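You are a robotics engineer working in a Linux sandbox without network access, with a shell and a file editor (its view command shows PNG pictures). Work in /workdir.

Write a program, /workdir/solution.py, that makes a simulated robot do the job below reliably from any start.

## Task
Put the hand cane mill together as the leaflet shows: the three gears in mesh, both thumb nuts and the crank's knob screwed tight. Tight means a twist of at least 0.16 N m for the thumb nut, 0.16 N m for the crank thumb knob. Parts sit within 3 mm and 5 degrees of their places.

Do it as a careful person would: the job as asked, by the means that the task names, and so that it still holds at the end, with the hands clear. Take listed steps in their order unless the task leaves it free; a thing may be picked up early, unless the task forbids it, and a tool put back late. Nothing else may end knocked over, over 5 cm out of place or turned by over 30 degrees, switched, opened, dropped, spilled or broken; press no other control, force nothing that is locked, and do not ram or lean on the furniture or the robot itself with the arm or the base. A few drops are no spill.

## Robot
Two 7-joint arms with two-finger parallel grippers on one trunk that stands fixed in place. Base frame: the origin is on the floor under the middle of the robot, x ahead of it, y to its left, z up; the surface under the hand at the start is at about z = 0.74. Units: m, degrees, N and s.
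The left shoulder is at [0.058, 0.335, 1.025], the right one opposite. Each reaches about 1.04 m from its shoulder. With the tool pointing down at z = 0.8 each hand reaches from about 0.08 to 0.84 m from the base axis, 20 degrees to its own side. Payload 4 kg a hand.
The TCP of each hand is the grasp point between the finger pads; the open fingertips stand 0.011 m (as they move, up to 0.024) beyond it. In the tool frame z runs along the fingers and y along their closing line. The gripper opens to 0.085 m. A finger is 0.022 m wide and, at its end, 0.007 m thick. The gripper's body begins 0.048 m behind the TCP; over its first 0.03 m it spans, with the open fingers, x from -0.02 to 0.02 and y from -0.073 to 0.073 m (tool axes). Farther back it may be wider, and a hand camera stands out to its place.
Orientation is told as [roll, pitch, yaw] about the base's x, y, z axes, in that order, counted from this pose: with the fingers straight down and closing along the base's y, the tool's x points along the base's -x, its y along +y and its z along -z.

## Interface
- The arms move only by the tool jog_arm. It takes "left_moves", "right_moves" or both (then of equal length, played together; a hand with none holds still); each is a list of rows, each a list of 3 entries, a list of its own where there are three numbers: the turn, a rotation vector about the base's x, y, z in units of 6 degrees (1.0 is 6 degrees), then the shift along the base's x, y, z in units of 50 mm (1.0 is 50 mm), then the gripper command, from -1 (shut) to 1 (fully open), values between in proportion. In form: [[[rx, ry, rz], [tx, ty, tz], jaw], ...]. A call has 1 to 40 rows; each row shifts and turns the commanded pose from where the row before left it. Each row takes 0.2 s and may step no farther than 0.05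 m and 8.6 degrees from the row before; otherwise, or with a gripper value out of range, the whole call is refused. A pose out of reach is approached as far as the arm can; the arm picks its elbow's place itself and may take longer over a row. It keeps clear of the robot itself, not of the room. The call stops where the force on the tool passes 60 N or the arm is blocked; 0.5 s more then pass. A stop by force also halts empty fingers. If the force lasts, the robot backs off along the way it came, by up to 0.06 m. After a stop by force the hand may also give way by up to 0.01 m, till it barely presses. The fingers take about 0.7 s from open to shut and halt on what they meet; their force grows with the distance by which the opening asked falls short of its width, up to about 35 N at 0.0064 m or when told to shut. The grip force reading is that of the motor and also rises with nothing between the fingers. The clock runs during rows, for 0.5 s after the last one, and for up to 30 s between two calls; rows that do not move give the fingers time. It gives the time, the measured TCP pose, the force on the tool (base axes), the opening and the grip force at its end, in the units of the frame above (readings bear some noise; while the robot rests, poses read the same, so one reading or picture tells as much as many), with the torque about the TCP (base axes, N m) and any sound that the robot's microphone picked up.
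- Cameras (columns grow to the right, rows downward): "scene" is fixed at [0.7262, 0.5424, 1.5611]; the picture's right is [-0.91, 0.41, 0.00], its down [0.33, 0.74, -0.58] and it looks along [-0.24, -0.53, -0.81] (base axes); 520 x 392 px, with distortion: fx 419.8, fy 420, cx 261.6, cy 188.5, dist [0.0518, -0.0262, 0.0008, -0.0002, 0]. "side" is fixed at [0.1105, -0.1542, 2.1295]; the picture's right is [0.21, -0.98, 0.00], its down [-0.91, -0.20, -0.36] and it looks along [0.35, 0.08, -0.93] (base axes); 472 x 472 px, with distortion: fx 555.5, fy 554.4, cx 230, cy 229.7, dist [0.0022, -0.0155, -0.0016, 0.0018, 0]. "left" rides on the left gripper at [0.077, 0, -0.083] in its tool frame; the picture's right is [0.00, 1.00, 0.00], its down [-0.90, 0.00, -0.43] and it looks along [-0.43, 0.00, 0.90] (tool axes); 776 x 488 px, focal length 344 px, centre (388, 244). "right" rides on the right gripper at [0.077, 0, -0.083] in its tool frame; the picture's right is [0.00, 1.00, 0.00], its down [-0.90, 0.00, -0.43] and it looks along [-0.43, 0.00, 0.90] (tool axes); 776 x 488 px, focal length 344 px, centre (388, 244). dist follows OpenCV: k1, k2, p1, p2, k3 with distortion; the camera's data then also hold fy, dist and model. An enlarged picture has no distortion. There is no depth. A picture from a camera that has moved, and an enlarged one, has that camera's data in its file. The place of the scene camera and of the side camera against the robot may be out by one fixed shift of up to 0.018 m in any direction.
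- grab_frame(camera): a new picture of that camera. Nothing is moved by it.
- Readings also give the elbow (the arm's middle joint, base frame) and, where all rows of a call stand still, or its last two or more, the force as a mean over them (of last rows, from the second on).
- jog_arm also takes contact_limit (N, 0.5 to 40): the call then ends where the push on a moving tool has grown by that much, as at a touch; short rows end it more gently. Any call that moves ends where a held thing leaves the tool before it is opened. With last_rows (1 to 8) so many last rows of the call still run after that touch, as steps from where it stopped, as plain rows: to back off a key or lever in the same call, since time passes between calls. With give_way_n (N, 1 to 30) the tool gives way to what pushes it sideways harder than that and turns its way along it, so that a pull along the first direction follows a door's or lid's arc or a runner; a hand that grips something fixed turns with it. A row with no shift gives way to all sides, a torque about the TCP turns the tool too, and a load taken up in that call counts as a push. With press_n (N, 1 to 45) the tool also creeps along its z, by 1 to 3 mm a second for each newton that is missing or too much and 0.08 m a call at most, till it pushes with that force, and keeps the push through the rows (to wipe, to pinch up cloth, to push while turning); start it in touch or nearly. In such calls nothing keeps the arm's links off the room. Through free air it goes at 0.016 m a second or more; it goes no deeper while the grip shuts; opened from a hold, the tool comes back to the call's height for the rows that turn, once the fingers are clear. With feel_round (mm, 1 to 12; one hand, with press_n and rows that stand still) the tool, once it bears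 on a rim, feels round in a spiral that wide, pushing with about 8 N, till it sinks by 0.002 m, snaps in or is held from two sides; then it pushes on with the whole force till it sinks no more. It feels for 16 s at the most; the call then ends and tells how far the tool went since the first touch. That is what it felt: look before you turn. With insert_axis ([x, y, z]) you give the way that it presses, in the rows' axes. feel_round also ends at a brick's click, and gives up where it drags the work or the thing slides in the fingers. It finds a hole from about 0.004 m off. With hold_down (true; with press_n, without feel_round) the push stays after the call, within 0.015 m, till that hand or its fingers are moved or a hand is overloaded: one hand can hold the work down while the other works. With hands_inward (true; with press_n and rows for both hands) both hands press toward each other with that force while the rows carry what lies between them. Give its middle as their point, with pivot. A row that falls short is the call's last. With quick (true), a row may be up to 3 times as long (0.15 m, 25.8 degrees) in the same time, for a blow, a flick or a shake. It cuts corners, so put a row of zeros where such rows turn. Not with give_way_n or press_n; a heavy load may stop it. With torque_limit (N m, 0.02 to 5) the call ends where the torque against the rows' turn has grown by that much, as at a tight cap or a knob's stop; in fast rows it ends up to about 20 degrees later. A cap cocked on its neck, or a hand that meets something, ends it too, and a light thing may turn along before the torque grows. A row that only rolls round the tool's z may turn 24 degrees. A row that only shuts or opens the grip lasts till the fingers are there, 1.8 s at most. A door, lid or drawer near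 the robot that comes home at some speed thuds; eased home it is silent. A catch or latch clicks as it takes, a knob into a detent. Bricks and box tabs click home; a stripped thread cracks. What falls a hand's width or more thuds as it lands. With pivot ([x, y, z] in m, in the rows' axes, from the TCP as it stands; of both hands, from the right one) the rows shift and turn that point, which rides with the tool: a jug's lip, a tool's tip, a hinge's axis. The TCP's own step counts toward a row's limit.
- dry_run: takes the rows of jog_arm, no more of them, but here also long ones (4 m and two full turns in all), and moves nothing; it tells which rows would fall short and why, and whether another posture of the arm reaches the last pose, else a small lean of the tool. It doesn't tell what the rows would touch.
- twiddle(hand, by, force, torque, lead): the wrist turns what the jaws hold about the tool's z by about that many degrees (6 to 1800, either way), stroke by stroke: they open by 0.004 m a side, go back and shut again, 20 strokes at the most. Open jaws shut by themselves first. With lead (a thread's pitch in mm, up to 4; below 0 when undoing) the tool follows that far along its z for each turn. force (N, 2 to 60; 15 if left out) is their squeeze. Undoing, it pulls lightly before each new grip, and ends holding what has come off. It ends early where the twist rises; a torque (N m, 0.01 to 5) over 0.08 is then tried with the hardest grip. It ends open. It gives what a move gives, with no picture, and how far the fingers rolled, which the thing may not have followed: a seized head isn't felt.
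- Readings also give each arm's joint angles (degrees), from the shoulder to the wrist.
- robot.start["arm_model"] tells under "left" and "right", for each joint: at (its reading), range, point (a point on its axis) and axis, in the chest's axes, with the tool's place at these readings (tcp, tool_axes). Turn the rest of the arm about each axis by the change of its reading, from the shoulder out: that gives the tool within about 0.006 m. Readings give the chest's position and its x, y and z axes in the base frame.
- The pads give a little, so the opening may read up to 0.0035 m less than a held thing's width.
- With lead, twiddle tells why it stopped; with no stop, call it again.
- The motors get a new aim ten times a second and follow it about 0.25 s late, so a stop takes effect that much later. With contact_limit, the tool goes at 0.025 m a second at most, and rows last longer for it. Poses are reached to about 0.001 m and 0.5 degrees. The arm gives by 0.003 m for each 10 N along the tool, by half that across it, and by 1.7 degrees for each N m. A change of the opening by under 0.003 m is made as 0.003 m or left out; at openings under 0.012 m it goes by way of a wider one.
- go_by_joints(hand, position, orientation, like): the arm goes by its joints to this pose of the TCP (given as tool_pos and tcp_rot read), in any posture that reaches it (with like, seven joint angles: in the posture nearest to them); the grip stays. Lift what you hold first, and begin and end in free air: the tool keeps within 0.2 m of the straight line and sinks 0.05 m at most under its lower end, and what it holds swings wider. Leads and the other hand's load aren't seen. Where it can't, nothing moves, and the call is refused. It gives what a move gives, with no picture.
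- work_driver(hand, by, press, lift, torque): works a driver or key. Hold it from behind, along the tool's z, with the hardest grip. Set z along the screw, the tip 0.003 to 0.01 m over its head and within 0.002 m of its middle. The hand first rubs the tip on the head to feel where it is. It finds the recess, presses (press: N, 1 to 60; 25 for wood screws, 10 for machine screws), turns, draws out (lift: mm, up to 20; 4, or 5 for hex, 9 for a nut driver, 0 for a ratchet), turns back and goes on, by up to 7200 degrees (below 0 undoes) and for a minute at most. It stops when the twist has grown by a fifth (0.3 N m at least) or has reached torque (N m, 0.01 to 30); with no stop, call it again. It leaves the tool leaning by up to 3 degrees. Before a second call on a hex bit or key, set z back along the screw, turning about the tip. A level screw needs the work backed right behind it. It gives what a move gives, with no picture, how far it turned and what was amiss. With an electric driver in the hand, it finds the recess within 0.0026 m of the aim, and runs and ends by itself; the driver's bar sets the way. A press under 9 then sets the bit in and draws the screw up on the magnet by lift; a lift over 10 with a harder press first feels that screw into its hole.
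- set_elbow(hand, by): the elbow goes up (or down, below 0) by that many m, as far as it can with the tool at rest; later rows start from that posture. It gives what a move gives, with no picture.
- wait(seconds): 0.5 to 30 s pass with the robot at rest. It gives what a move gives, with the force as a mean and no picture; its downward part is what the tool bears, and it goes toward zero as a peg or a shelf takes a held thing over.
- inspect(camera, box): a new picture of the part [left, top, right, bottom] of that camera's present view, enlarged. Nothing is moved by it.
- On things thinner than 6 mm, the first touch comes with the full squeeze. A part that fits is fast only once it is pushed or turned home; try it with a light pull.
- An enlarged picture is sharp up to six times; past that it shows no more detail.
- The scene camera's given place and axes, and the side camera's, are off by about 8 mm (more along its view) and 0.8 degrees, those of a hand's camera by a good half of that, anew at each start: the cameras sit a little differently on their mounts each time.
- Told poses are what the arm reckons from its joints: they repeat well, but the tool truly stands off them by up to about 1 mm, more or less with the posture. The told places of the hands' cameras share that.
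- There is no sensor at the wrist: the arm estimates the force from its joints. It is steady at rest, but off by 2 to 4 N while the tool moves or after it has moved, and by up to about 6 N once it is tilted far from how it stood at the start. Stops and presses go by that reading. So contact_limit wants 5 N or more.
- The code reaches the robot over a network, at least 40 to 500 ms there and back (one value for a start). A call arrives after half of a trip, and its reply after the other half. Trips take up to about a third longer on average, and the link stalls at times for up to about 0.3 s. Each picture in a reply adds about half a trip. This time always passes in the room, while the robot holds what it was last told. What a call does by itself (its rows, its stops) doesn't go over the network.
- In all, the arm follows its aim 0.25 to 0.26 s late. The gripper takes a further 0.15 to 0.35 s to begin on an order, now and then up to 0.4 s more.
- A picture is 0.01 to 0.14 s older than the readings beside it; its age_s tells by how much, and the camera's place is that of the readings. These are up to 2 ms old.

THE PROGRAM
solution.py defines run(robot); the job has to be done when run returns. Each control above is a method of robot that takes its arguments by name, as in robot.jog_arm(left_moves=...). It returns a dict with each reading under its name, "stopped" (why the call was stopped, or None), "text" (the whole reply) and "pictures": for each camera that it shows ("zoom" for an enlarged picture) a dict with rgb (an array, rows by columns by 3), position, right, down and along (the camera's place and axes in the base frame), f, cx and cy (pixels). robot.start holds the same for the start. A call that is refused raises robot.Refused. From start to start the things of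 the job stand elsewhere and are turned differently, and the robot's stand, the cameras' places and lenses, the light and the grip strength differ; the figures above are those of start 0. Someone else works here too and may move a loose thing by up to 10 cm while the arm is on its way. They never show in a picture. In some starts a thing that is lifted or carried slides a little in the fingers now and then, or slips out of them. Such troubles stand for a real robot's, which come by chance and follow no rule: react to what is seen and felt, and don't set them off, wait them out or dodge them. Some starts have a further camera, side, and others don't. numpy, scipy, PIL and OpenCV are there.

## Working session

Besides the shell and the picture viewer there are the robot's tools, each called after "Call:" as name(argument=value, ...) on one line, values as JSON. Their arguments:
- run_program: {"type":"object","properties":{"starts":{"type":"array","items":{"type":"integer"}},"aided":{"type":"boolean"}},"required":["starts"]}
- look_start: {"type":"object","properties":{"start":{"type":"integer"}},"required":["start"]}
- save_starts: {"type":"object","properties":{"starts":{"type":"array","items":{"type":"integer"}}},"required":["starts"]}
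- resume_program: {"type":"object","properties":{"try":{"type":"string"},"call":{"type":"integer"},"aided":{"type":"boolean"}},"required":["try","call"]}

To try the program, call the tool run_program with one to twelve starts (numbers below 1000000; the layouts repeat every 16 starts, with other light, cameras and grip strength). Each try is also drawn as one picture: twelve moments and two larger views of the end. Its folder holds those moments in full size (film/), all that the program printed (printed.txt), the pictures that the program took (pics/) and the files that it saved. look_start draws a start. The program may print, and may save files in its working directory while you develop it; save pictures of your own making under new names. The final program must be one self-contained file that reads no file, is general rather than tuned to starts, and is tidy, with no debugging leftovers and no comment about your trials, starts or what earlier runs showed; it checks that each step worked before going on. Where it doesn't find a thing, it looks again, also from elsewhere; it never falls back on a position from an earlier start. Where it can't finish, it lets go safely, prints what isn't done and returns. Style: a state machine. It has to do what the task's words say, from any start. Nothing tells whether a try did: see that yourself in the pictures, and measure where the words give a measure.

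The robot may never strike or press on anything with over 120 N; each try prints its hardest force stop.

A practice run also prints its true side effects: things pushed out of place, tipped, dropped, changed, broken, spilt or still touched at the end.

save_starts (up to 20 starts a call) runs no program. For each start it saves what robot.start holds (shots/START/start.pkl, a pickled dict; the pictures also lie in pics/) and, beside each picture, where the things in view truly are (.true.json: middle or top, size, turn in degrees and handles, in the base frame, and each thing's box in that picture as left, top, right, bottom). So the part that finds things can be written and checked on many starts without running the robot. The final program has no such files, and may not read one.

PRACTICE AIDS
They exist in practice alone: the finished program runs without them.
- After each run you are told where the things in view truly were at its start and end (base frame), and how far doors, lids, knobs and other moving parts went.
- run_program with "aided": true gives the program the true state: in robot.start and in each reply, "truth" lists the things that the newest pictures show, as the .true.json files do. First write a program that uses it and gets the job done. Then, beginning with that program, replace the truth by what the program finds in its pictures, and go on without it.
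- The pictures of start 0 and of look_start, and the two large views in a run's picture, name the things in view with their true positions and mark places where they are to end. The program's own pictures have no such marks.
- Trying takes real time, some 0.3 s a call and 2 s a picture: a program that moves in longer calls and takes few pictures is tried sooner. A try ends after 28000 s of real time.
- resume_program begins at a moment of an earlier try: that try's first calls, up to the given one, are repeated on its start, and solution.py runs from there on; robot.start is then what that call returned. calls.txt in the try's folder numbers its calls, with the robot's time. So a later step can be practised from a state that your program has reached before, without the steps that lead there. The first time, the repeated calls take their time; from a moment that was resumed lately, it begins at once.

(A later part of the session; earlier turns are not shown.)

View /tmp/m_scene.png

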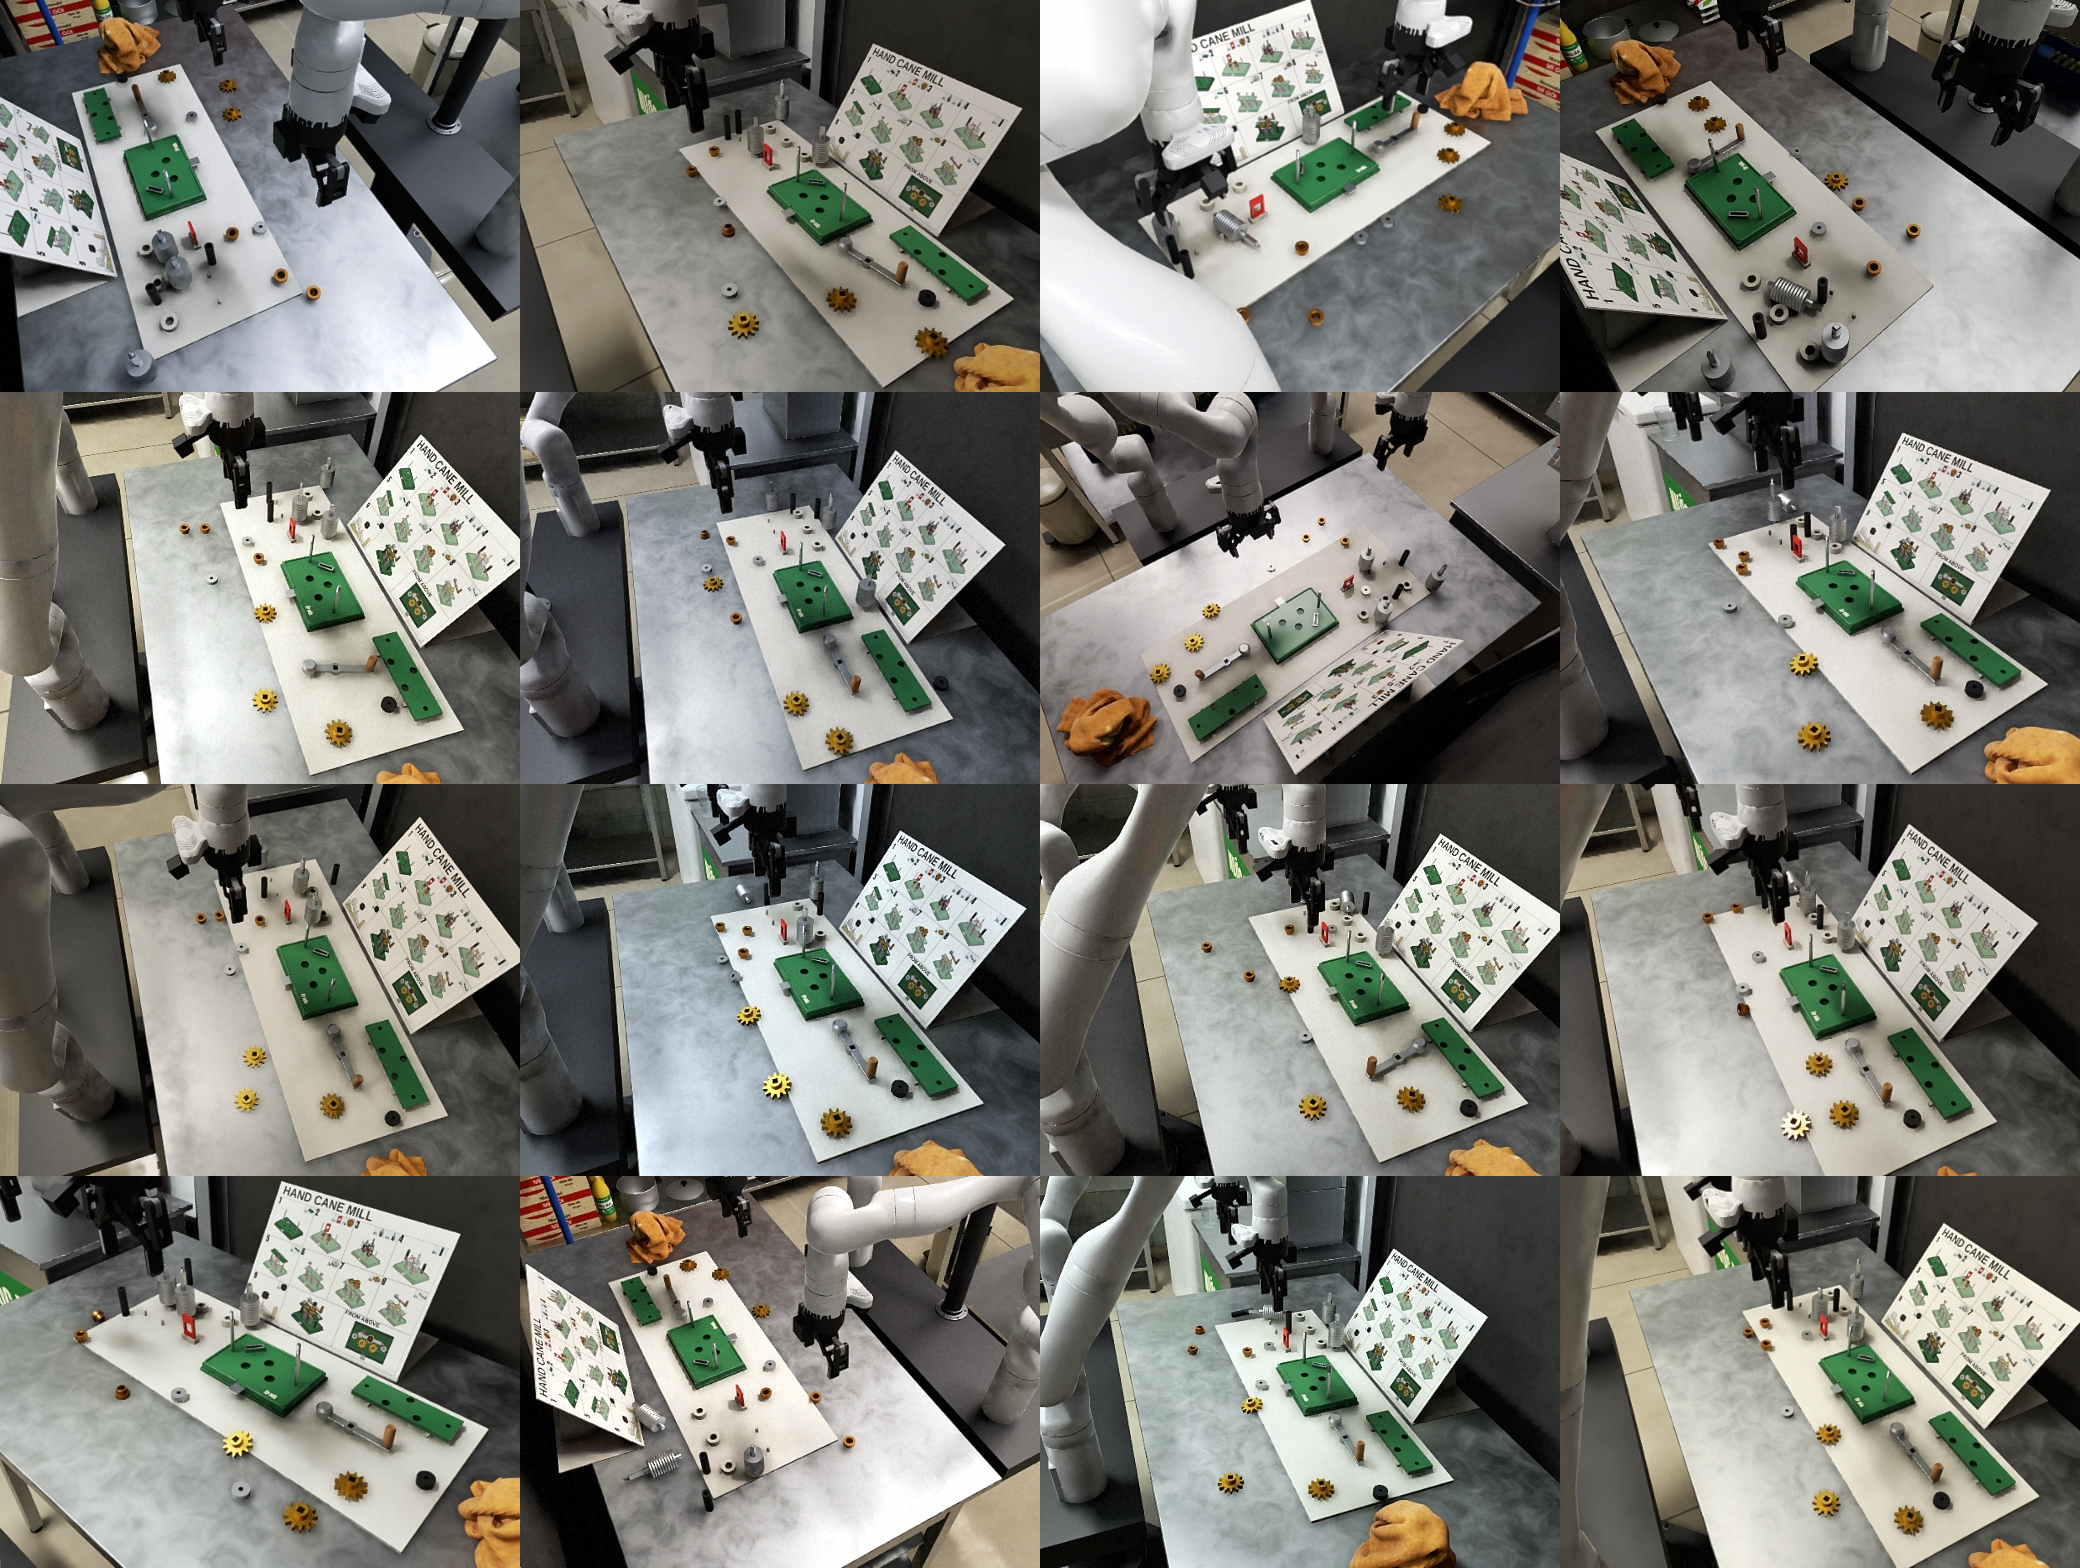

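```bash
cd /workdir; awk '/^---/{print $1,$2; next} {print}' truth_all.txt | sed 's/\[0.0[0-9]*, 0.0[0-9]*, 0.[0-9]*\] //; s/\[0.1[0-9]*, 0.0[0-9]*, 0.0[0-9]*\] //' | sed -n '69,400p' | tr -d ',' | sed 's/brass //;s/bronze //;s/spacer //;s/mill //;s/thumb //;s/cane //' | paste -sd' ' | sed 's/---/\n---/g; s/   */ | /g'
```

```text
--- 4 | gear [0.417 -0.417 0.751] 158.0 0 [0.74 0.762] | gear [0.477 -0.21 0.759] -16.0 0 [0.748 0.77] | gear [0.536 -0.523 0.759] 155.0 0 [0.748 0.77] | bush [0.337 0.132 0.75] 36.0 0 [0.74 0.759] | bush [0.393 0.117 0.75] -69.0 0 [0.74 0.759] | bush [0.507 -0.041 0.758] 92.0 0 [0.748 0.767] | guide [0.618 0.02 0.779] -90.0 0 [0.748 0.81] | long roller [0.661 0.083 0.815] -108.0 0 [0.748 0.881] | bridge [0.718 -0.445 0.761] -90.0 0 [0.756 0.766] | crank [0.586 -0.394 0.776] -16.0 0 [0.748 0.804] | short roller [0.718 0.0 0.804] -90.0 0 [0.749 0.859] | short roller [0.791 0.207 0.795] -32.0 0 [0.74 0.85] | sleeve [0.582 0.105 0.783] 57.0 0 [0.748 0.818] | sleeve [0.601 0.184 0.783] 76.0 0 [0.748 0.818] | nut [0.374 -0.068 0.747] -178.0 0 [0.74 0.754] | nut [0.495 0.032 0.755] -11.0 0 [0.748 0.762] | 
--- 5 | gear [0.394 -0.051 0.751] 168.0 0 [0.74 0.762] | gear [0.489 -0.455 0.759] -57.0 0 [0.748 0.77] | gear [0.541 -0.553 0.759] 16.0 0 [0.748 0.77] | bush [0.412 0.169 0.75] 175.0 180 [0.74 0.76] | bush [0.424 -0.195 0.75] 62.0 0 [0.74 0.759] | bush [0.479 0.1 0.758] 167.0 0 [0.748 0.767] | guide [0.618 0.02 0.779] -90.0 0 [0.748 0.81] | long roller [0.788 0.082 0.807] -28.0 0 [0.74 0.874] | bridge [0.718 -0.445 0.761] -90.0 0 [0.756 0.766] | crank [0.613 -0.399 0.776] -90.0 0 [0.748 0.804] | short roller [0.65 0.238 0.795] 20.0 0 [0.74 0.85] | short roller [0.745 -0.25 0.803] 49.0 0 [0.748 0.858] | sleeve [0.709 0.194 0.783] 177.0 0 [0.748 0.818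] | sleeve [0.774 0.143 0.783] -155.0 0 [0.748 0.818] | nut [0.388 0.011 0.747] -88.0 0 [0.74 0.754] | nut [0.533 -0.008 0.755] 30.0 0 [0.748 0.762] | 
--- 6 | gear [0.451 -0.359 0.757] 24.0 15 [0.738 0.777] | gear [0.513 -0.443 0.759] -90.0 0 [0.748 0.77] | gear [0.539 -0.554 0.759] -119.0 0 [0.748 0.77] | bush [0.369 0.107 0.75] -141.0 0 [0.74 0.759] | bush [0.396 0.023 0.75] 35.0 0 [0.74 0.759] | bush [0.484 0.116 0.758] -177.0 0 [0.748 0.767] | guide [0.618 0.02 0.779] -90.0 0 [0.748 0.81] | long roller [0.759 0.239 0.807] -100.0 0 [0.74 0.874] | bridge [0.718 -0.445 0.761] -90.0 0 [0.756 0.766] | crank [0.613 -0.399 0.776] -90.0 0 [0.748 0.804] | short roller [0.591 0.11 0.803] 142.0 0 [0.748 0.858] | short roller [0.751 0.037 0.803] -101.0 0 [0.748 0.858] | sleeve [0.649 0.216 0.783] 65.0 0 [0.748 0.818] | sleeve [0.726 0.12 0.783] -106.0 0 [0.748 0.818] | nut [0.424 -0.134 0.747] -77.0 0 [0.74 0.754] | nut [0.661 0.057 0.755] 171.0 0 [0.748 0.762] | 
--- 7 | gear [0.373 -0.545 0.751] -74.0 0 [0.74 0.762] | gear [0.438 -0.404 0.755] 140.0 11 [0.738 0.773] | gear [0.56 -0.627 0.759] 40.0 0 [0.748 0.77] | bush [0.474 -0.061 0.758] -133.0 0 [0.748 0.767] | bush [0.476 0.082 0.758] 33.0 0 [0.748 0.767] | bush [0.503 -0.011 0.758] 87.0 0 [0.748 0.767] | guide [0.618 -0.08 0.779] -90.0 0 [0.748 0.81] | long roller [0.67 0.137 0.807] 121.0 0 [0.74 0.874] | bridge [0.718 -0.545 0.761] -90.0 0 [0.756 0.766] | crank [0.613 -0.499 0.776] -90.0 0 [0.748 0.804] | short roller [0.742 0.201 0.762] 180.0 90 [0.736 0.788] | short roller [0.745 -0.07 0.803] -165.0 0 [0.748 0.858] | sleeve [0.635 -0.033 0.783] -79.0 0 [0.748 0.818] | sleeve [0.7 0.006 0.783] 126.0 0 [0.748 0.818] | nut [0.394 -0.168 0.747] 82.0 0 [0.74 0.754] | nut [0.468 -0.282 0.755] -14.0 0 [0.748 0.762] | 
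--- 8 | gear [0.377 -0.428 0.751] -157.0 0 [0.74 0.762] | gear [0.421 -0.339 0.751] -21.0 0 [0.74 0.762] | gear [0.549 -0.494 0.759] 27.0 0 [0.748 0.77] | bush [0.389 0.084 0.75] 70.0 0 [0.74 0.759] | bush [0.44 0.079 0.75] 84.0 0 [0.74 0.759] | bush [0.542 0.026 0.758] 89.0 0 [0.748 0.767] | guide [0.618 0.02 0.779] -90.0 0 [0.748 0.81] | long roller [0.686 0.106 0.815] 35.0 0 [0.748 0.881] | bridge [0.718 -0.445 0.761] -90.0 0 [0.756 0.766] | crank [0.613 -0.399 0.776] -90.0 0 [0.748 0.804] | short roller [0.606 0.24 0.795] -11.0 0 [0.74 0.85] | short roller [0.681 -0.008 0.803] -5.0 0 [0.748 0.858] | sleeve [0.582 0.119 0.783] -11.0 0 [0.748 0.818] | sleeve [0.797 0.117 0.775] 172.0 0 [0.74 0.81] | nut [0.424 -0.099 0.747] 111.0 0 [0.74 0.754] | nut [0.47 -0.045 0.755] 167.0 0 [0.748 0.762] | 
--- 9 | gear [0.443 -0.424 0.756] -11.0 12 [0.739 0.773] | gear [0.446 -0.229 0.756] -114.0 13 [0.738 0.775] | gear [0.513 -0.531 0.759] -90.0 0 [0.748 0.77] | bush [0.468 0.131 0.758] 50.0 0 [0.748 0.767] | bush [0.495 -0.013 0.758] 78.0 0 [0.748 0.767] | bush [0.534 0.086 0.758] -1.0 0 [0.748 0.767] | guide [0.618 0.02 0.779] -90.0 0 [0.748 0.81] | long roller [0.794 0.207 0.807] 34.0 0 [0.74 0.874] | bridge [0.718 -0.445 0.761] -90.0 0 [0.756 0.766] | crank [0.613 -0.399 0.776] -90.0 0 [0.748 0.804] | short roller [0.583 0.299 0.762] -179.0 90 [0.732 0.791] | short roller [0.666 -0.013 0.803] 111.0 0 [0.748 0.858] | sleeve [0.642 0.24 0.775] -148.0 0 [0.74 0.81] | sleeve [0.768 0.116 0.783] -166.0 0 [0.748 0.818] | nut [0.439 -0.008 0.747] -59.0 0 [0.74 0.754] | nut [0.452 -0.089 0.752] 131.0 41 [0.733 0.771] | 
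--- 10 | gear [0.443 -0.388 0.751] -58.0 0 [0.74 0.762] | gear [0.518 -0.057 0.759] 38.0 0 [0.748 0.77] | gear [0.622 -0.445 0.759] -125.0 0 [0.748 0.77] | bush [0.361 0.166 0.75] -10.0 0 [0.74 0.759] | bush [0.436 0.009 0.75] -19.0 0 [0.74 0.759] | bush [0.595 0.149 0.758] -177.0 0 [0.748 0.767] | guide [0.668 0.07 0.779] -90.0 0 [0.748 0.81] | long roller [0.698 0.29 0.807] -46.0 0 [0.74 0.874] | bridge [0.768 -0.395 0.761] -90.0 0 [0.756 0.766] | crank [0.643 -0.355 0.776] -169.0 0 [0.748 0.804] | short roller [0.795 -0.028 0.803] -156.0 0 [0.748 0.858] | short roller [0.806 0.216 0.77] -22.0 90 [0.74 0.799] | sleeve [0.653 0.134 0.783] 106.0 0 [0.748 0.818] | sleeve [0.847 0.172 0.775] -95.0 0 [0.74 0.81] | nut [0.493 -0.225 0.747] -51.0 0 [0.74 0.754] | nut [0.71 0.112 0.755] -100.0 0 [0.748 0.762] | 
--- 11 | gear [0.447 -0.442 0.757] 39.0 13 [0.737 0.776] | gear [0.534 -0.459 0.759] -161.0 0 [0.748 0.77] | gear [0.537 -0.344 0.759] 115.0 0 [0.748 0.77] | bush [0.448 -0.145 0.752] 112.0 70 [0.73 0.774] | bush [0.46 0.197 0.758] 11.0 0 [0.748 0.767] | bush [0.541 0.211 0.758] 27.0 0 [0.748 0.767] | guide [0.618 0.02 0.779] -90.0 0 [0.748 0.81] | long roller [0.717 0.125 0.815] 105.0 0 [0.748 0.881] | bridge [0.718 -0.445 0.761] -90.0 0 [0.756 0.766] | crank [0.613 -0.399 0.776] -90.0 0 [0.748 0.804] | short roller [0.731 0.277 0.762] -7.0 90 [0.737 0.787] | short roller [0.744 -0.049 0.803] -25.0 0 [0.748 0.858] | sleeve [0.62 0.199 0.783] -93.0 0 [0.748 0.818] | sleeve [0.721 0.053 0.783] -109.0 0 [0.748 0.818] | nut [0.464 -0.09 0.755] 72.0 0 [0.748 0.762] | nut [0.531 0.001 0.755] 5.0 0 [0.748 0.762] | 
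--- 12 | gear [0.463 -0.434 0.751] 97.0 0 [0.74 0.762] | gear [0.504 -0.267 0.758] -96.0 18 [0.739 0.778] | gear [0.556 -0.464 0.759] 15.0 0 [0.748 0.77] | bush [0.464 -0.004 0.75] -15.0 180 [0.74 0.76] | bush [0.514 0.195 0.758] 87.0 0 [0.748 0.767] | bush [0.591 0.238 0.752] 129.0 70 [0.733 0.772] | guide [0.668 0.02 0.779] -90.0 0 [0.748 0.81] | long roller [0.723 0.088 0.815] -172.0 0 [0.748 0.881] | bridge [0.768 -0.445 0.761] -90.0 0 [0.756 0.766] | crank [0.663 -0.399 0.776] -90.0 0 [0.748 0.804] | short roller [0.731 0.156 0.803] 85.0 0 [0.748 0.858] | short roller [0.793 -0.044 0.803] 160.0 0 [0.748 0.858] | sleeve [0.641 0.206 0.783] 135.0 0 [0.748 0.818] | sleeve [0.843 0.206 0.775] -159.0 0 [0.74 0.81] | nut [0.438 -0.335 0.747] -75.0 0 [0.74 0.754] | nut [0.524 -0.1 0.755] 50.0 0 [0.748 0.762] | 
--- 13 | gear [0.426 -0.253 0.751] 151.0 0 [0.74 0.762] | gear [0.466 -0.448 0.759] -67.0 0 [0.748 0.77] | gear [0.538 -0.533 0.759] 78.0 0 [0.748 0.77] | bush [0.443 0.241 0.75] -89.0 0 [0.74 0.759] | bush [0.446 0.093 0.75] 111.0 0 [0.74 0.759] | bush [0.552 0.028 0.758] -146.0 0 [0.748 0.767] | guide [0.618 0.02 0.779] -90.0 0 [0.748 0.81] | long roller [0.868 0.093 0.762] 90.0 90 [0.731 0.793] | bridge [0.718 -0.445 0.761] -90.0 0 [0.756 0.766] | crank [0.632 -0.393 0.776] -94.0 0 [0.748 0.804] | short roller [0.669 0.204 0.803] 43.0 0 [0.748 0.858] | short roller [0.832 -0.047 0.762] 22.0 90 [0.732 0.791] | sleeve [0.764 0.151 0.783] -148.0 0 [0.748 0.818] | sleeve [0.792 0.232 0.775] 14.0 0 [0.74 0.81] | nut [0.5 -0.051 0.755] 56.0 0 [0.748 0.762] | nut [0.549 -0.348 0.755] -65.0 0 [0.748 0.762] | 
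--- 14 | gear [0.34 -0.429 0.751] -103.0 0 [0.74 0.762] | gear [0.45 -0.204 0.757] 162.0 15 [0.738 0.776] | gear [0.505 -0.515 0.759] -95.0 0 [0.748 0.77] | bush [0.366 0.095 0.75] 113.0 0 [0.74 0.759] | bush [0.409 0.205 0.75] 130.0 180 [0.74 0.76] | bush [0.505 0.022 0.758] -57.0 0 [0.748 0.767] | guide [0.618 0.02 0.779] -90.0 0 [0.748 0.81] | long roller [0.622 0.213 0.77] 68.0 90 [0.745 0.795] | bridge [0.718 -0.445 0.761] -90.0 0 [0.756 0.766] | crank [0.613 -0.399 0.776] -90.0 0 [0.748 0.804] | short roller [0.754 -0.022 0.803] -177.0 0 [0.748 0.858] | short roller [0.793 0.12 0.795] -118.0 0 [0.74 0.85] | sleeve [0.56 0.269 0.748] -84.0 90 [0.737 0.76] | sleeve [0.656 0.104 0.783] -36.0 0 [0.748 0.818] | nut [0.496 -0.134 0.755] -64.0 0 [0.748 0.762] | nut [0.573 0.038 0.755] -150.0 0 [0.748 0.762] | 
--- 15 | gear [0.454 -0.313 0.751] -150.0 0 [0.74 0.762] | gear [0.529 -0.179 0.759] 25.0 0 [0.748 0.77] | gear [0.572 -0.412 0.759] 37.0 0 [0.748 0.77] | bush [0.49 0.216 0.75] -53.0 0 [0.74 0.759] | bush [0.512 0.14 0.758] -64.0 0 [0.748 0.767] | bush [0.542 0.226 0.758] 101.0 0 [0.748 0.767] | guide [0.668 0.12 0.779] -90.0 0 [0.748 0.81] | long roller [0.838 0.243 0.807] 59.0 0 [0.74 0.874] | bridge [0.768 -0.345 0.761] -90.0 0 [0.756 0.766] | crank [0.663 -0.299 0.776] -90.0 0 [0.748 0.804] | short roller [0.69 0.187 0.803] -62.0 0 [0.748 0.858] | short roller [0.736 0.071 0.803] 58.0 0 [0.748 0.858] | sleeve [0.636 0.27 0.783] -120.0 0 [0.748 0.818] | sleeve [0.753 0.208 0.783] 126.0 0 [0.748 0.818] | nut [0.475 -0.08 0.747] 26.0 0 [0.74 0.754] | nut [0.625 0.133 0.755] 6.0 0 [0.748 0.762] 
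```

```bash
cd /workdir; cat > solution.py <<'EOF'
import numpy as np
from PIL import Image
def run(robot):
    s=robot.start
    print(s.keys())
    print([m for m in dir(robot) if not m.startswith('_')])
    r=robot.grab_frame(camera='side')
    print(r.keys()); print(r['text'])
    for i,box in enumerate([[200,35,300,110],[290,50,390,125],[200,90,300,165],[290,105,390,180],[195,30,395,180]]):
        r=robot.inspect(camera='side',box=box)
        p=r['pictures']['zoom']
        print({k:(v if k!='rgb' else v.shape) for k,v in p.items()}, r['text'], r.get('t'))
    r=robot.jog_arm(right_moves=[[[0,0,0],[0,0,0.5],1]]*4,left_moves=[[[0,0,0],[0,0.5,0],1]]*4)
    print(r.keys(), list(r['pictures'])); print(r['text'])
    r=robot.dry_run(right_moves=[[[0,0,0],[10,0,0],1]])
    print(r)
EOF
```

```text
(no output)
```

Call:
run_program(starts=[0], aided=true)

```text
start 0: the program ran to its end; ended at 7 s after 8 calls; force stops 0; side effects: none; picture: runs/002_start0/film.png
truly, at the start (base frame, m): bronze bush middle [0.491, 0.281, 0.75], turned 171.0 degrees; long roller middle [0.831, 0.286, 0.807], turned 102.0 degrees; brass gear middle [0.446, -0.266, 0.751], turned 167.0 degrees; bronze bush middle [0.536, 0.225, 0.758], turned 165.0 degrees; short roller middle [0.722, 0.149, 0.803], turned -92.0 degrees; brass gear middle [0.413, -0.378, 0.751], turned -174.0 degrees; bronze bush middle [0.589, 0.093, 0.758], turned 178.0 degrees; short roller middle [0.73, 0.084, 0.803], turned -178.0 degrees; brass gear middle [0.563, -0.481, 0.759], turned -90.0 degrees; cane guide middle [0.668, 0.07, 0.779], turned -90.0 degrees; mill bridge middle [0.768, -0.395, 0.761], turned -90.0 degrees; spacer sleeve middle [0.779, 0.166, 0.783], turned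 -54.0 degrees; spacer sleeve middle [0.651, 0.131, 0.783], turned -176.0 degrees; mill crank middle [0.663, -0.349, 0.776], turned -90.0 degrees; thumb nut middle [0.526, 0.102, 0.755], turned 97.0 degrees; thumb nut middle [0.551, -0.291, 0.755], turned 53.0 degrees
truly, at the end (base frame, m): bronze bush middle [0.491, 0.281, 0.75], turned 171.0 degrees; long roller middle [0.831, 0.286, 0.807], turned 102.0 degrees; brass gear middle [0.446, -0.266, 0.751], turned 167.0 degrees; bronze bush middle [0.536, 0.225, 0.758], turned 165.0 degrees; short roller middle [0.722, 0.149, 0.803], turned -92.0 degrees; brass gear middle [0.413, -0.378, 0.751], turned -174.0 degrees; bronze bush middle [0.589, 0.093, 0.758], turned 178.0 degrees; short roller middle [0.73, 0.084, 0.803], turned -178.0 degrees; brass gear middle [0.563, -0.481, 0.759], turned -90.0 degrees; cane guide middle [0.668, 0.07, 0.779], turned -90.0 degrees; mill bridge middle [0.768, -0.395, 0.761], turned -90.0 degrees; spacer sleeve middle [0.779, 0.166, 0.783], turned -54.0 degrees; spacer sleeve middle [0.651, 0.131, 0.783], turned -176.0 degrees; mill crank middle [0.663, -0.349, 0.776], turned -90.0 degrees; thumb nut middle [0.526, 0.102, 0.755], turned 97.0 degrees; thumb nut middle [0.551, -0.291, 0.755], turned 53.0 degrees
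rom here)', 'right hand would fall short': 'row 1 (row 1: joint 6 at its end (1 is at the shoulder); short by 0.33 m and 0.0 degrees; no clear posture reaches the last pose from here)', 'truth': [{'name': 'bronze bush', 'centre': [0.491, 0.281, 0.75], 'size': [0.028, 0.028, 0.02], 'yaw': 171.0, 'tilt': 0, 'foot_top_z': [0.74, 0.759]}, {'name': 'long roller', 'centre': [0.831, 0.286, 0.807], 'size': [0.044, 0.044, 0.134], 'yaw': 102.0, 'tilt': 0, 'foot_top_z': [0.74, 0.874]}, {'name': 'brass gear', 'centre': [0.446, -0.266, 0.751], 'size': [0.054, 0.054, 0.022], 'yaw': 167.0, 'tilt': 0, 'foot_top_z': [0.74, 0.762]}, {'name': 'bronze bush', 'centre': [0.536, 0.225, 0.758], 'size': [0.028, 0.028, 0.02], 'yaw': 165.0, 'tilt': 0, 'foot_top_z': [0.748, 0.767]}, {'name': 'short roller', 'centre': [0.722, 0.149, 0.803], 'size': [0.044, 0.044, 0.11], 'yaw': -92.0, 'tilt': 0, 'foot_top_z': [0.748, 0.858]}, {'name': 'brass gear', 'centre': [0.413, -0.378, 0.751], 'size': [0.054, 0.054, 0.022], 'yaw': -174.0, 'tilt': 0, 'foot_top_z': [0.74, 0.762]}, {'name': 'bronze bush', 'centre': [0.589, 0.093, 0.758], 'size': [0.028, 0.028, 0.02], 'yaw': 178.0, 'tilt': 0, 'foot_top_z': [0.748, 0.767]}, {'name': 'short roller', 'centre': [0.73, 0.084, 0.803], 'size': [0.044, 0.044, 0.11], 'yaw': -178.0, 'tilt': 0, 'foot_top_z': [0.748, 0.858]}, {'name': 'brass gear', 'centre': [0.563, -0.481, 0.759], 'size': [0.054, 0.054, 0.022], 'yaw': -90.0, 'tilt': 0, 'foot_top_z': [0.748, 0.77]}, {'name': 'cane guide', 'centre': [0.668, 0.07, 0.779], 'size': [0.032, 0.006, 0.062], 'yaw': -90.0, 'tilt': 0, 'foot_top_z': [0.748, 0.81]}, {'name': 'mill bridge', 'centre': [0.768, -0.395, 0.761], 'size': [0.196, 0.058, 0.01], 'yaw': -90.0, 'tilt': 0, 'foot_top_z': [0.756, 0.766]}, {'name': 'spacer sleeve', 'centre':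 [0.779, 0.166, 0.783], 'size': [0.018, 0.018, 0.07], 'yaw': -54.0, 'tilt': 0, 'foot_top_z': [0.748, 0.818]}, {'name': 'spacer sleeve', 'centre': [0.651, 0.131, 0.783], 'size': [0.018, 0.018, 0.07], 'yaw': -176.0, 'tilt': 0, 'foot_top_z': [0.748, 0.818]}, {'name': 'mill crank', 'centre': [0.663, -0.349, 0.776], 'size': [0.154, 0.031, 0.056], 'yaw': -90.0, 'tilt': 0, 'foot_top_z': [0.748, 0.804]}, {'name': 'thumb nut', 'centre': [0.526, 0.102, 0.755], 'size': [0.03, 0.03, 0.014], 'yaw': 97.0, 'tilt': 0, 'foot_top_z': [0.748, 0.762]}, {'name': 'thumb nut', 'centre': [0.551, -0.291, 0.755], 'size': [0.03, 0.03, 0.014], 'yaw': 53.0, 'tilt': 0, 'foot_top_z': [0.748, 0.762]}], 'pictures': {}}
```

```bash
cd /workdir; ls -R runs/002_start0; cut -c1-900 runs/002_start0/printed.txt; cat runs/002_start0/calls.txt
```

```text
runs/002_start0:
calls.txt
film
film.png
pics
printed.txt
solution.py

runs/002_start0/film:
00_0s.png
01_0s.png
02_0s.png
03_6s.png
04_6s.png
05_6s.png
06_6s.png
07_6s.png
08_6s.png
09_7s.png
10_7s.png
11_7s.png

runs/002_start0/pics:
000_left.json
000_left.png
000_right.json
000_right.png
000_scene.json
000_scene.png
000_side.json
000_side.png
001_side.json
001_side.png
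002_zoom.json
002_zoom.png
003_zoom.json
003_zoom.png
004_zoom.json
004_zoom.png
005_zoom.json
005_zoom.png
006_zoom.json
006_zoom.png
dict_keys(['stopped', 'text', 't', 'left_tool_pos', 'left_tcp_rot', 'left_ft_force', 'left_moment', 'left_gripper_width', 'left_grip_force', 'left_joint angles', 'left_elbow', 'right_tool_pos', 'right_tcp_rot', 'right_ft_force', 'right_moment', 'right_gripper_width', 'right_grip_force', 'right_joint angles', 'right_elbow', 'chest position', 'chest axes', 'truth', 'pictures', 'arm_model'])
['Refused', 'start']
dict_keys(['stopped', 'text', 'taken', 'truth', 'pictures'])
taken
{'position': array([ 0.1105, -0.1542,  2.1295]), 'right': array([ 0.2115, -0.9774,  0.    ]), 'down': array([-0.9128, -0.1975, -0.3576]), 'along': array([ 0.3495,  0.0756, -0.9339]), 'f': 2622.8, 'cx': 141.9, 'cy': 978.4, 'age_s': 0.079, 'rgb': (472, 472, 3)} 4.72 times; it has an f, cx and cy of its own None
{'position': array([ 0.1105, -0.1542,  2.1295]), 'right': array([ 0.2115, -0.9774,  0.    ]), 'down': array([-0.9128, -0.1975, -0.3576]), 'along': array([ 0.3495,  0.0756, -0.9339]), 'f': 2627.2, 'cx': -283.1, 'cy': 908.1, 'age_s': 0.085, 'rgb': (472, 472, 3)} 4.73 times; it has an f, cx and cy of its own None
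{'position': array([ 0.1105, -0.1542,  2.1295]), 'right': array([ 0.2115, -0.9774,  0.    ]), 'down': array([-0.9128, -0.1975, -0.3576]), 'along': array([ 0.3495,  0.0756, -0.9339]), 'f': 2622.8, 'cx': 141.9, 'cy': 718.9, 'age_s': 0.104, 'rgb': (472, 472, 3)} 4.72 times; it has an f, cx and cy of its own None
{'position': array([ 0.1105, -0.1542,  2.1295]), 'right': array([ 0.2115, -0.9774,  0.    ]), 'down': array([-0.9128, -0.1975, -0.3576]), 'along': array([ 0.3495,  0.0756, -0.9339]), 'f': 2624.9, 'cx': -282.8, 'cy': 647.8, 'age_s': 0.083, 'rgb': (472, 472, 3)} 4.73 times; it has an f, cx and cy of its own None
{'position': array([ 0.1105, -0.1542,  2.1295]), 'right': array([ 0.2115, -0.9774,  0.    ]), 'down': array([-0.9128, -0.1975, -0.3576]), 'along': array([ 0.3495,  0.0756, -0.9339]), 'f': 1312.5, 'cx': 82.7, 'cy': 530.5, 'age_s': 0.089, 'rgb': (472, 472, 3)} 2.36 times; it has an f, cx and cy of its own None
dict_keys(['stopped', 'text', 't', 'left_tool_pos', 'left_tcp_rot', 'left_ft_force', 'left_moment', 'left_gripper_width', 'left_grip_force', 'left_joint angles', 'left_elbow', 'right_tool_pos', 'right_tcp_rot', 'right_ft_force', 'right_moment', 'right_gripper_width', 'right_grip_force', 'right_joint angles', 'right_elbow', "left joints allow a turn about the tool's z of", "right joints allow a turn about the tool's z of", 'chest position', 'chest axes', 'truth', 'pictures']) []
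t: 6.0
left_tool_pos: [0.4973, 0.3181, 1.0631]
left_tcp_rot: [-0.2, -0.1, 0.0]
left_ft_force: [-0.5, 1.2, 0.2]
left_moment: [-0.1, -0.05, 0.01]
left_gripper_width: 0.0853
left_grip_force: 0.0
left_joint angles: [-38.5, 31.4, -67.8, 80.7, 28.7, 86.6, 152.3]
left_elbow: [0.222, 0.4711, 1.3868]
right_tool_pos: [0.4995, -0.2137, 1.1055]
right_tcp_rot: [0.0, -0.1, 0.0]
right_ft_force: [0.3, -1.7, 0.6]
right_moment: [0.18, 0.25, -0.15]
right_gripper_width: 0.0853
right_grip_force: 0.1
right_joint angles: [-16.2, 27.4, -53.3, 70.5, 21.7, 92.1, 147.0]
right_elbow: [0.2389, -0.39, 1.4009]
left joints allow a turn about the tool's z of: [50.0, -360.0]
right joints allow a turn about the tool's z of: [350.0, -50.0]
chest position: [0.0002, 0.0001, 1.0248]
chest axes: [[1.0, 0.0, 0.0], [0.0, 1.0, 0.0], [0.0, 0.0, 1.0]]
{'stopped': None, 'text': 'right hand would fall short: row 1 (row 1: joint 6 at its end (1 is at the shoulder); short by 0.33 m and 0.0 degrees; no clear posture reaches the last pose from here)', 'right hand would fall short': 'row 1 (row 1: joint 6 at its end (1 is at the shoulder); short by 0.33 m and 0.0 degrees; no clear posture reaches the last pose from here)', 'truth': [{'name': 'bronze bush', 'centre': [0.491, 0.281, 0.75], 'size': [0.028, 0.028, 0.02], 'yaw': 171.0, 'tilt': 0, 'foot_top_z': [0.74, 0.759]}, {'name': 'long roller', 'centre': [0.831, 0.286, 0.807], 'size': [0.044, 0.044, 0.134], 'yaw': 102.0, 'tilt': 0, 'foot_top_z': [0.74, 0.874]}, {'name': 'brass gear', 'centre': [0.446, -0.266, 0.751], 'size': [0.054, 0.054, 0.022], 'yaw': 167.0, 'tilt': 0, 'foot_top_z': [0.74, 0.762]}, {'name': 'bronze bush', 'centre': [0.536, 0.225, 0.758], 'size': [0.028, 0.028, 0.02], 'yaw
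1 0.2 s grab_frame
2 1.0 s inspect
3 1.7 s inspect
4 2.5 s inspect
5 3.3 s inspect
6 4.0 s inspect
7 6.0 s jog_arm
8 6.4 s dry_run
```

```bash
cd /workdir; python3 -c "
from PIL import Image
M=Image.new('RGB',(944,944))
for i,n in enumerate((2,3,4,5)):
    M.paste(Image.open(f'runs/002_start0/pics/00{n}_zoom.png'),((i%2)*472,(i//2)*472))
M.resize((1600,1600),Image.LANCZOS).save('/tmp/a.png')
"
```

```text
(no output)
```

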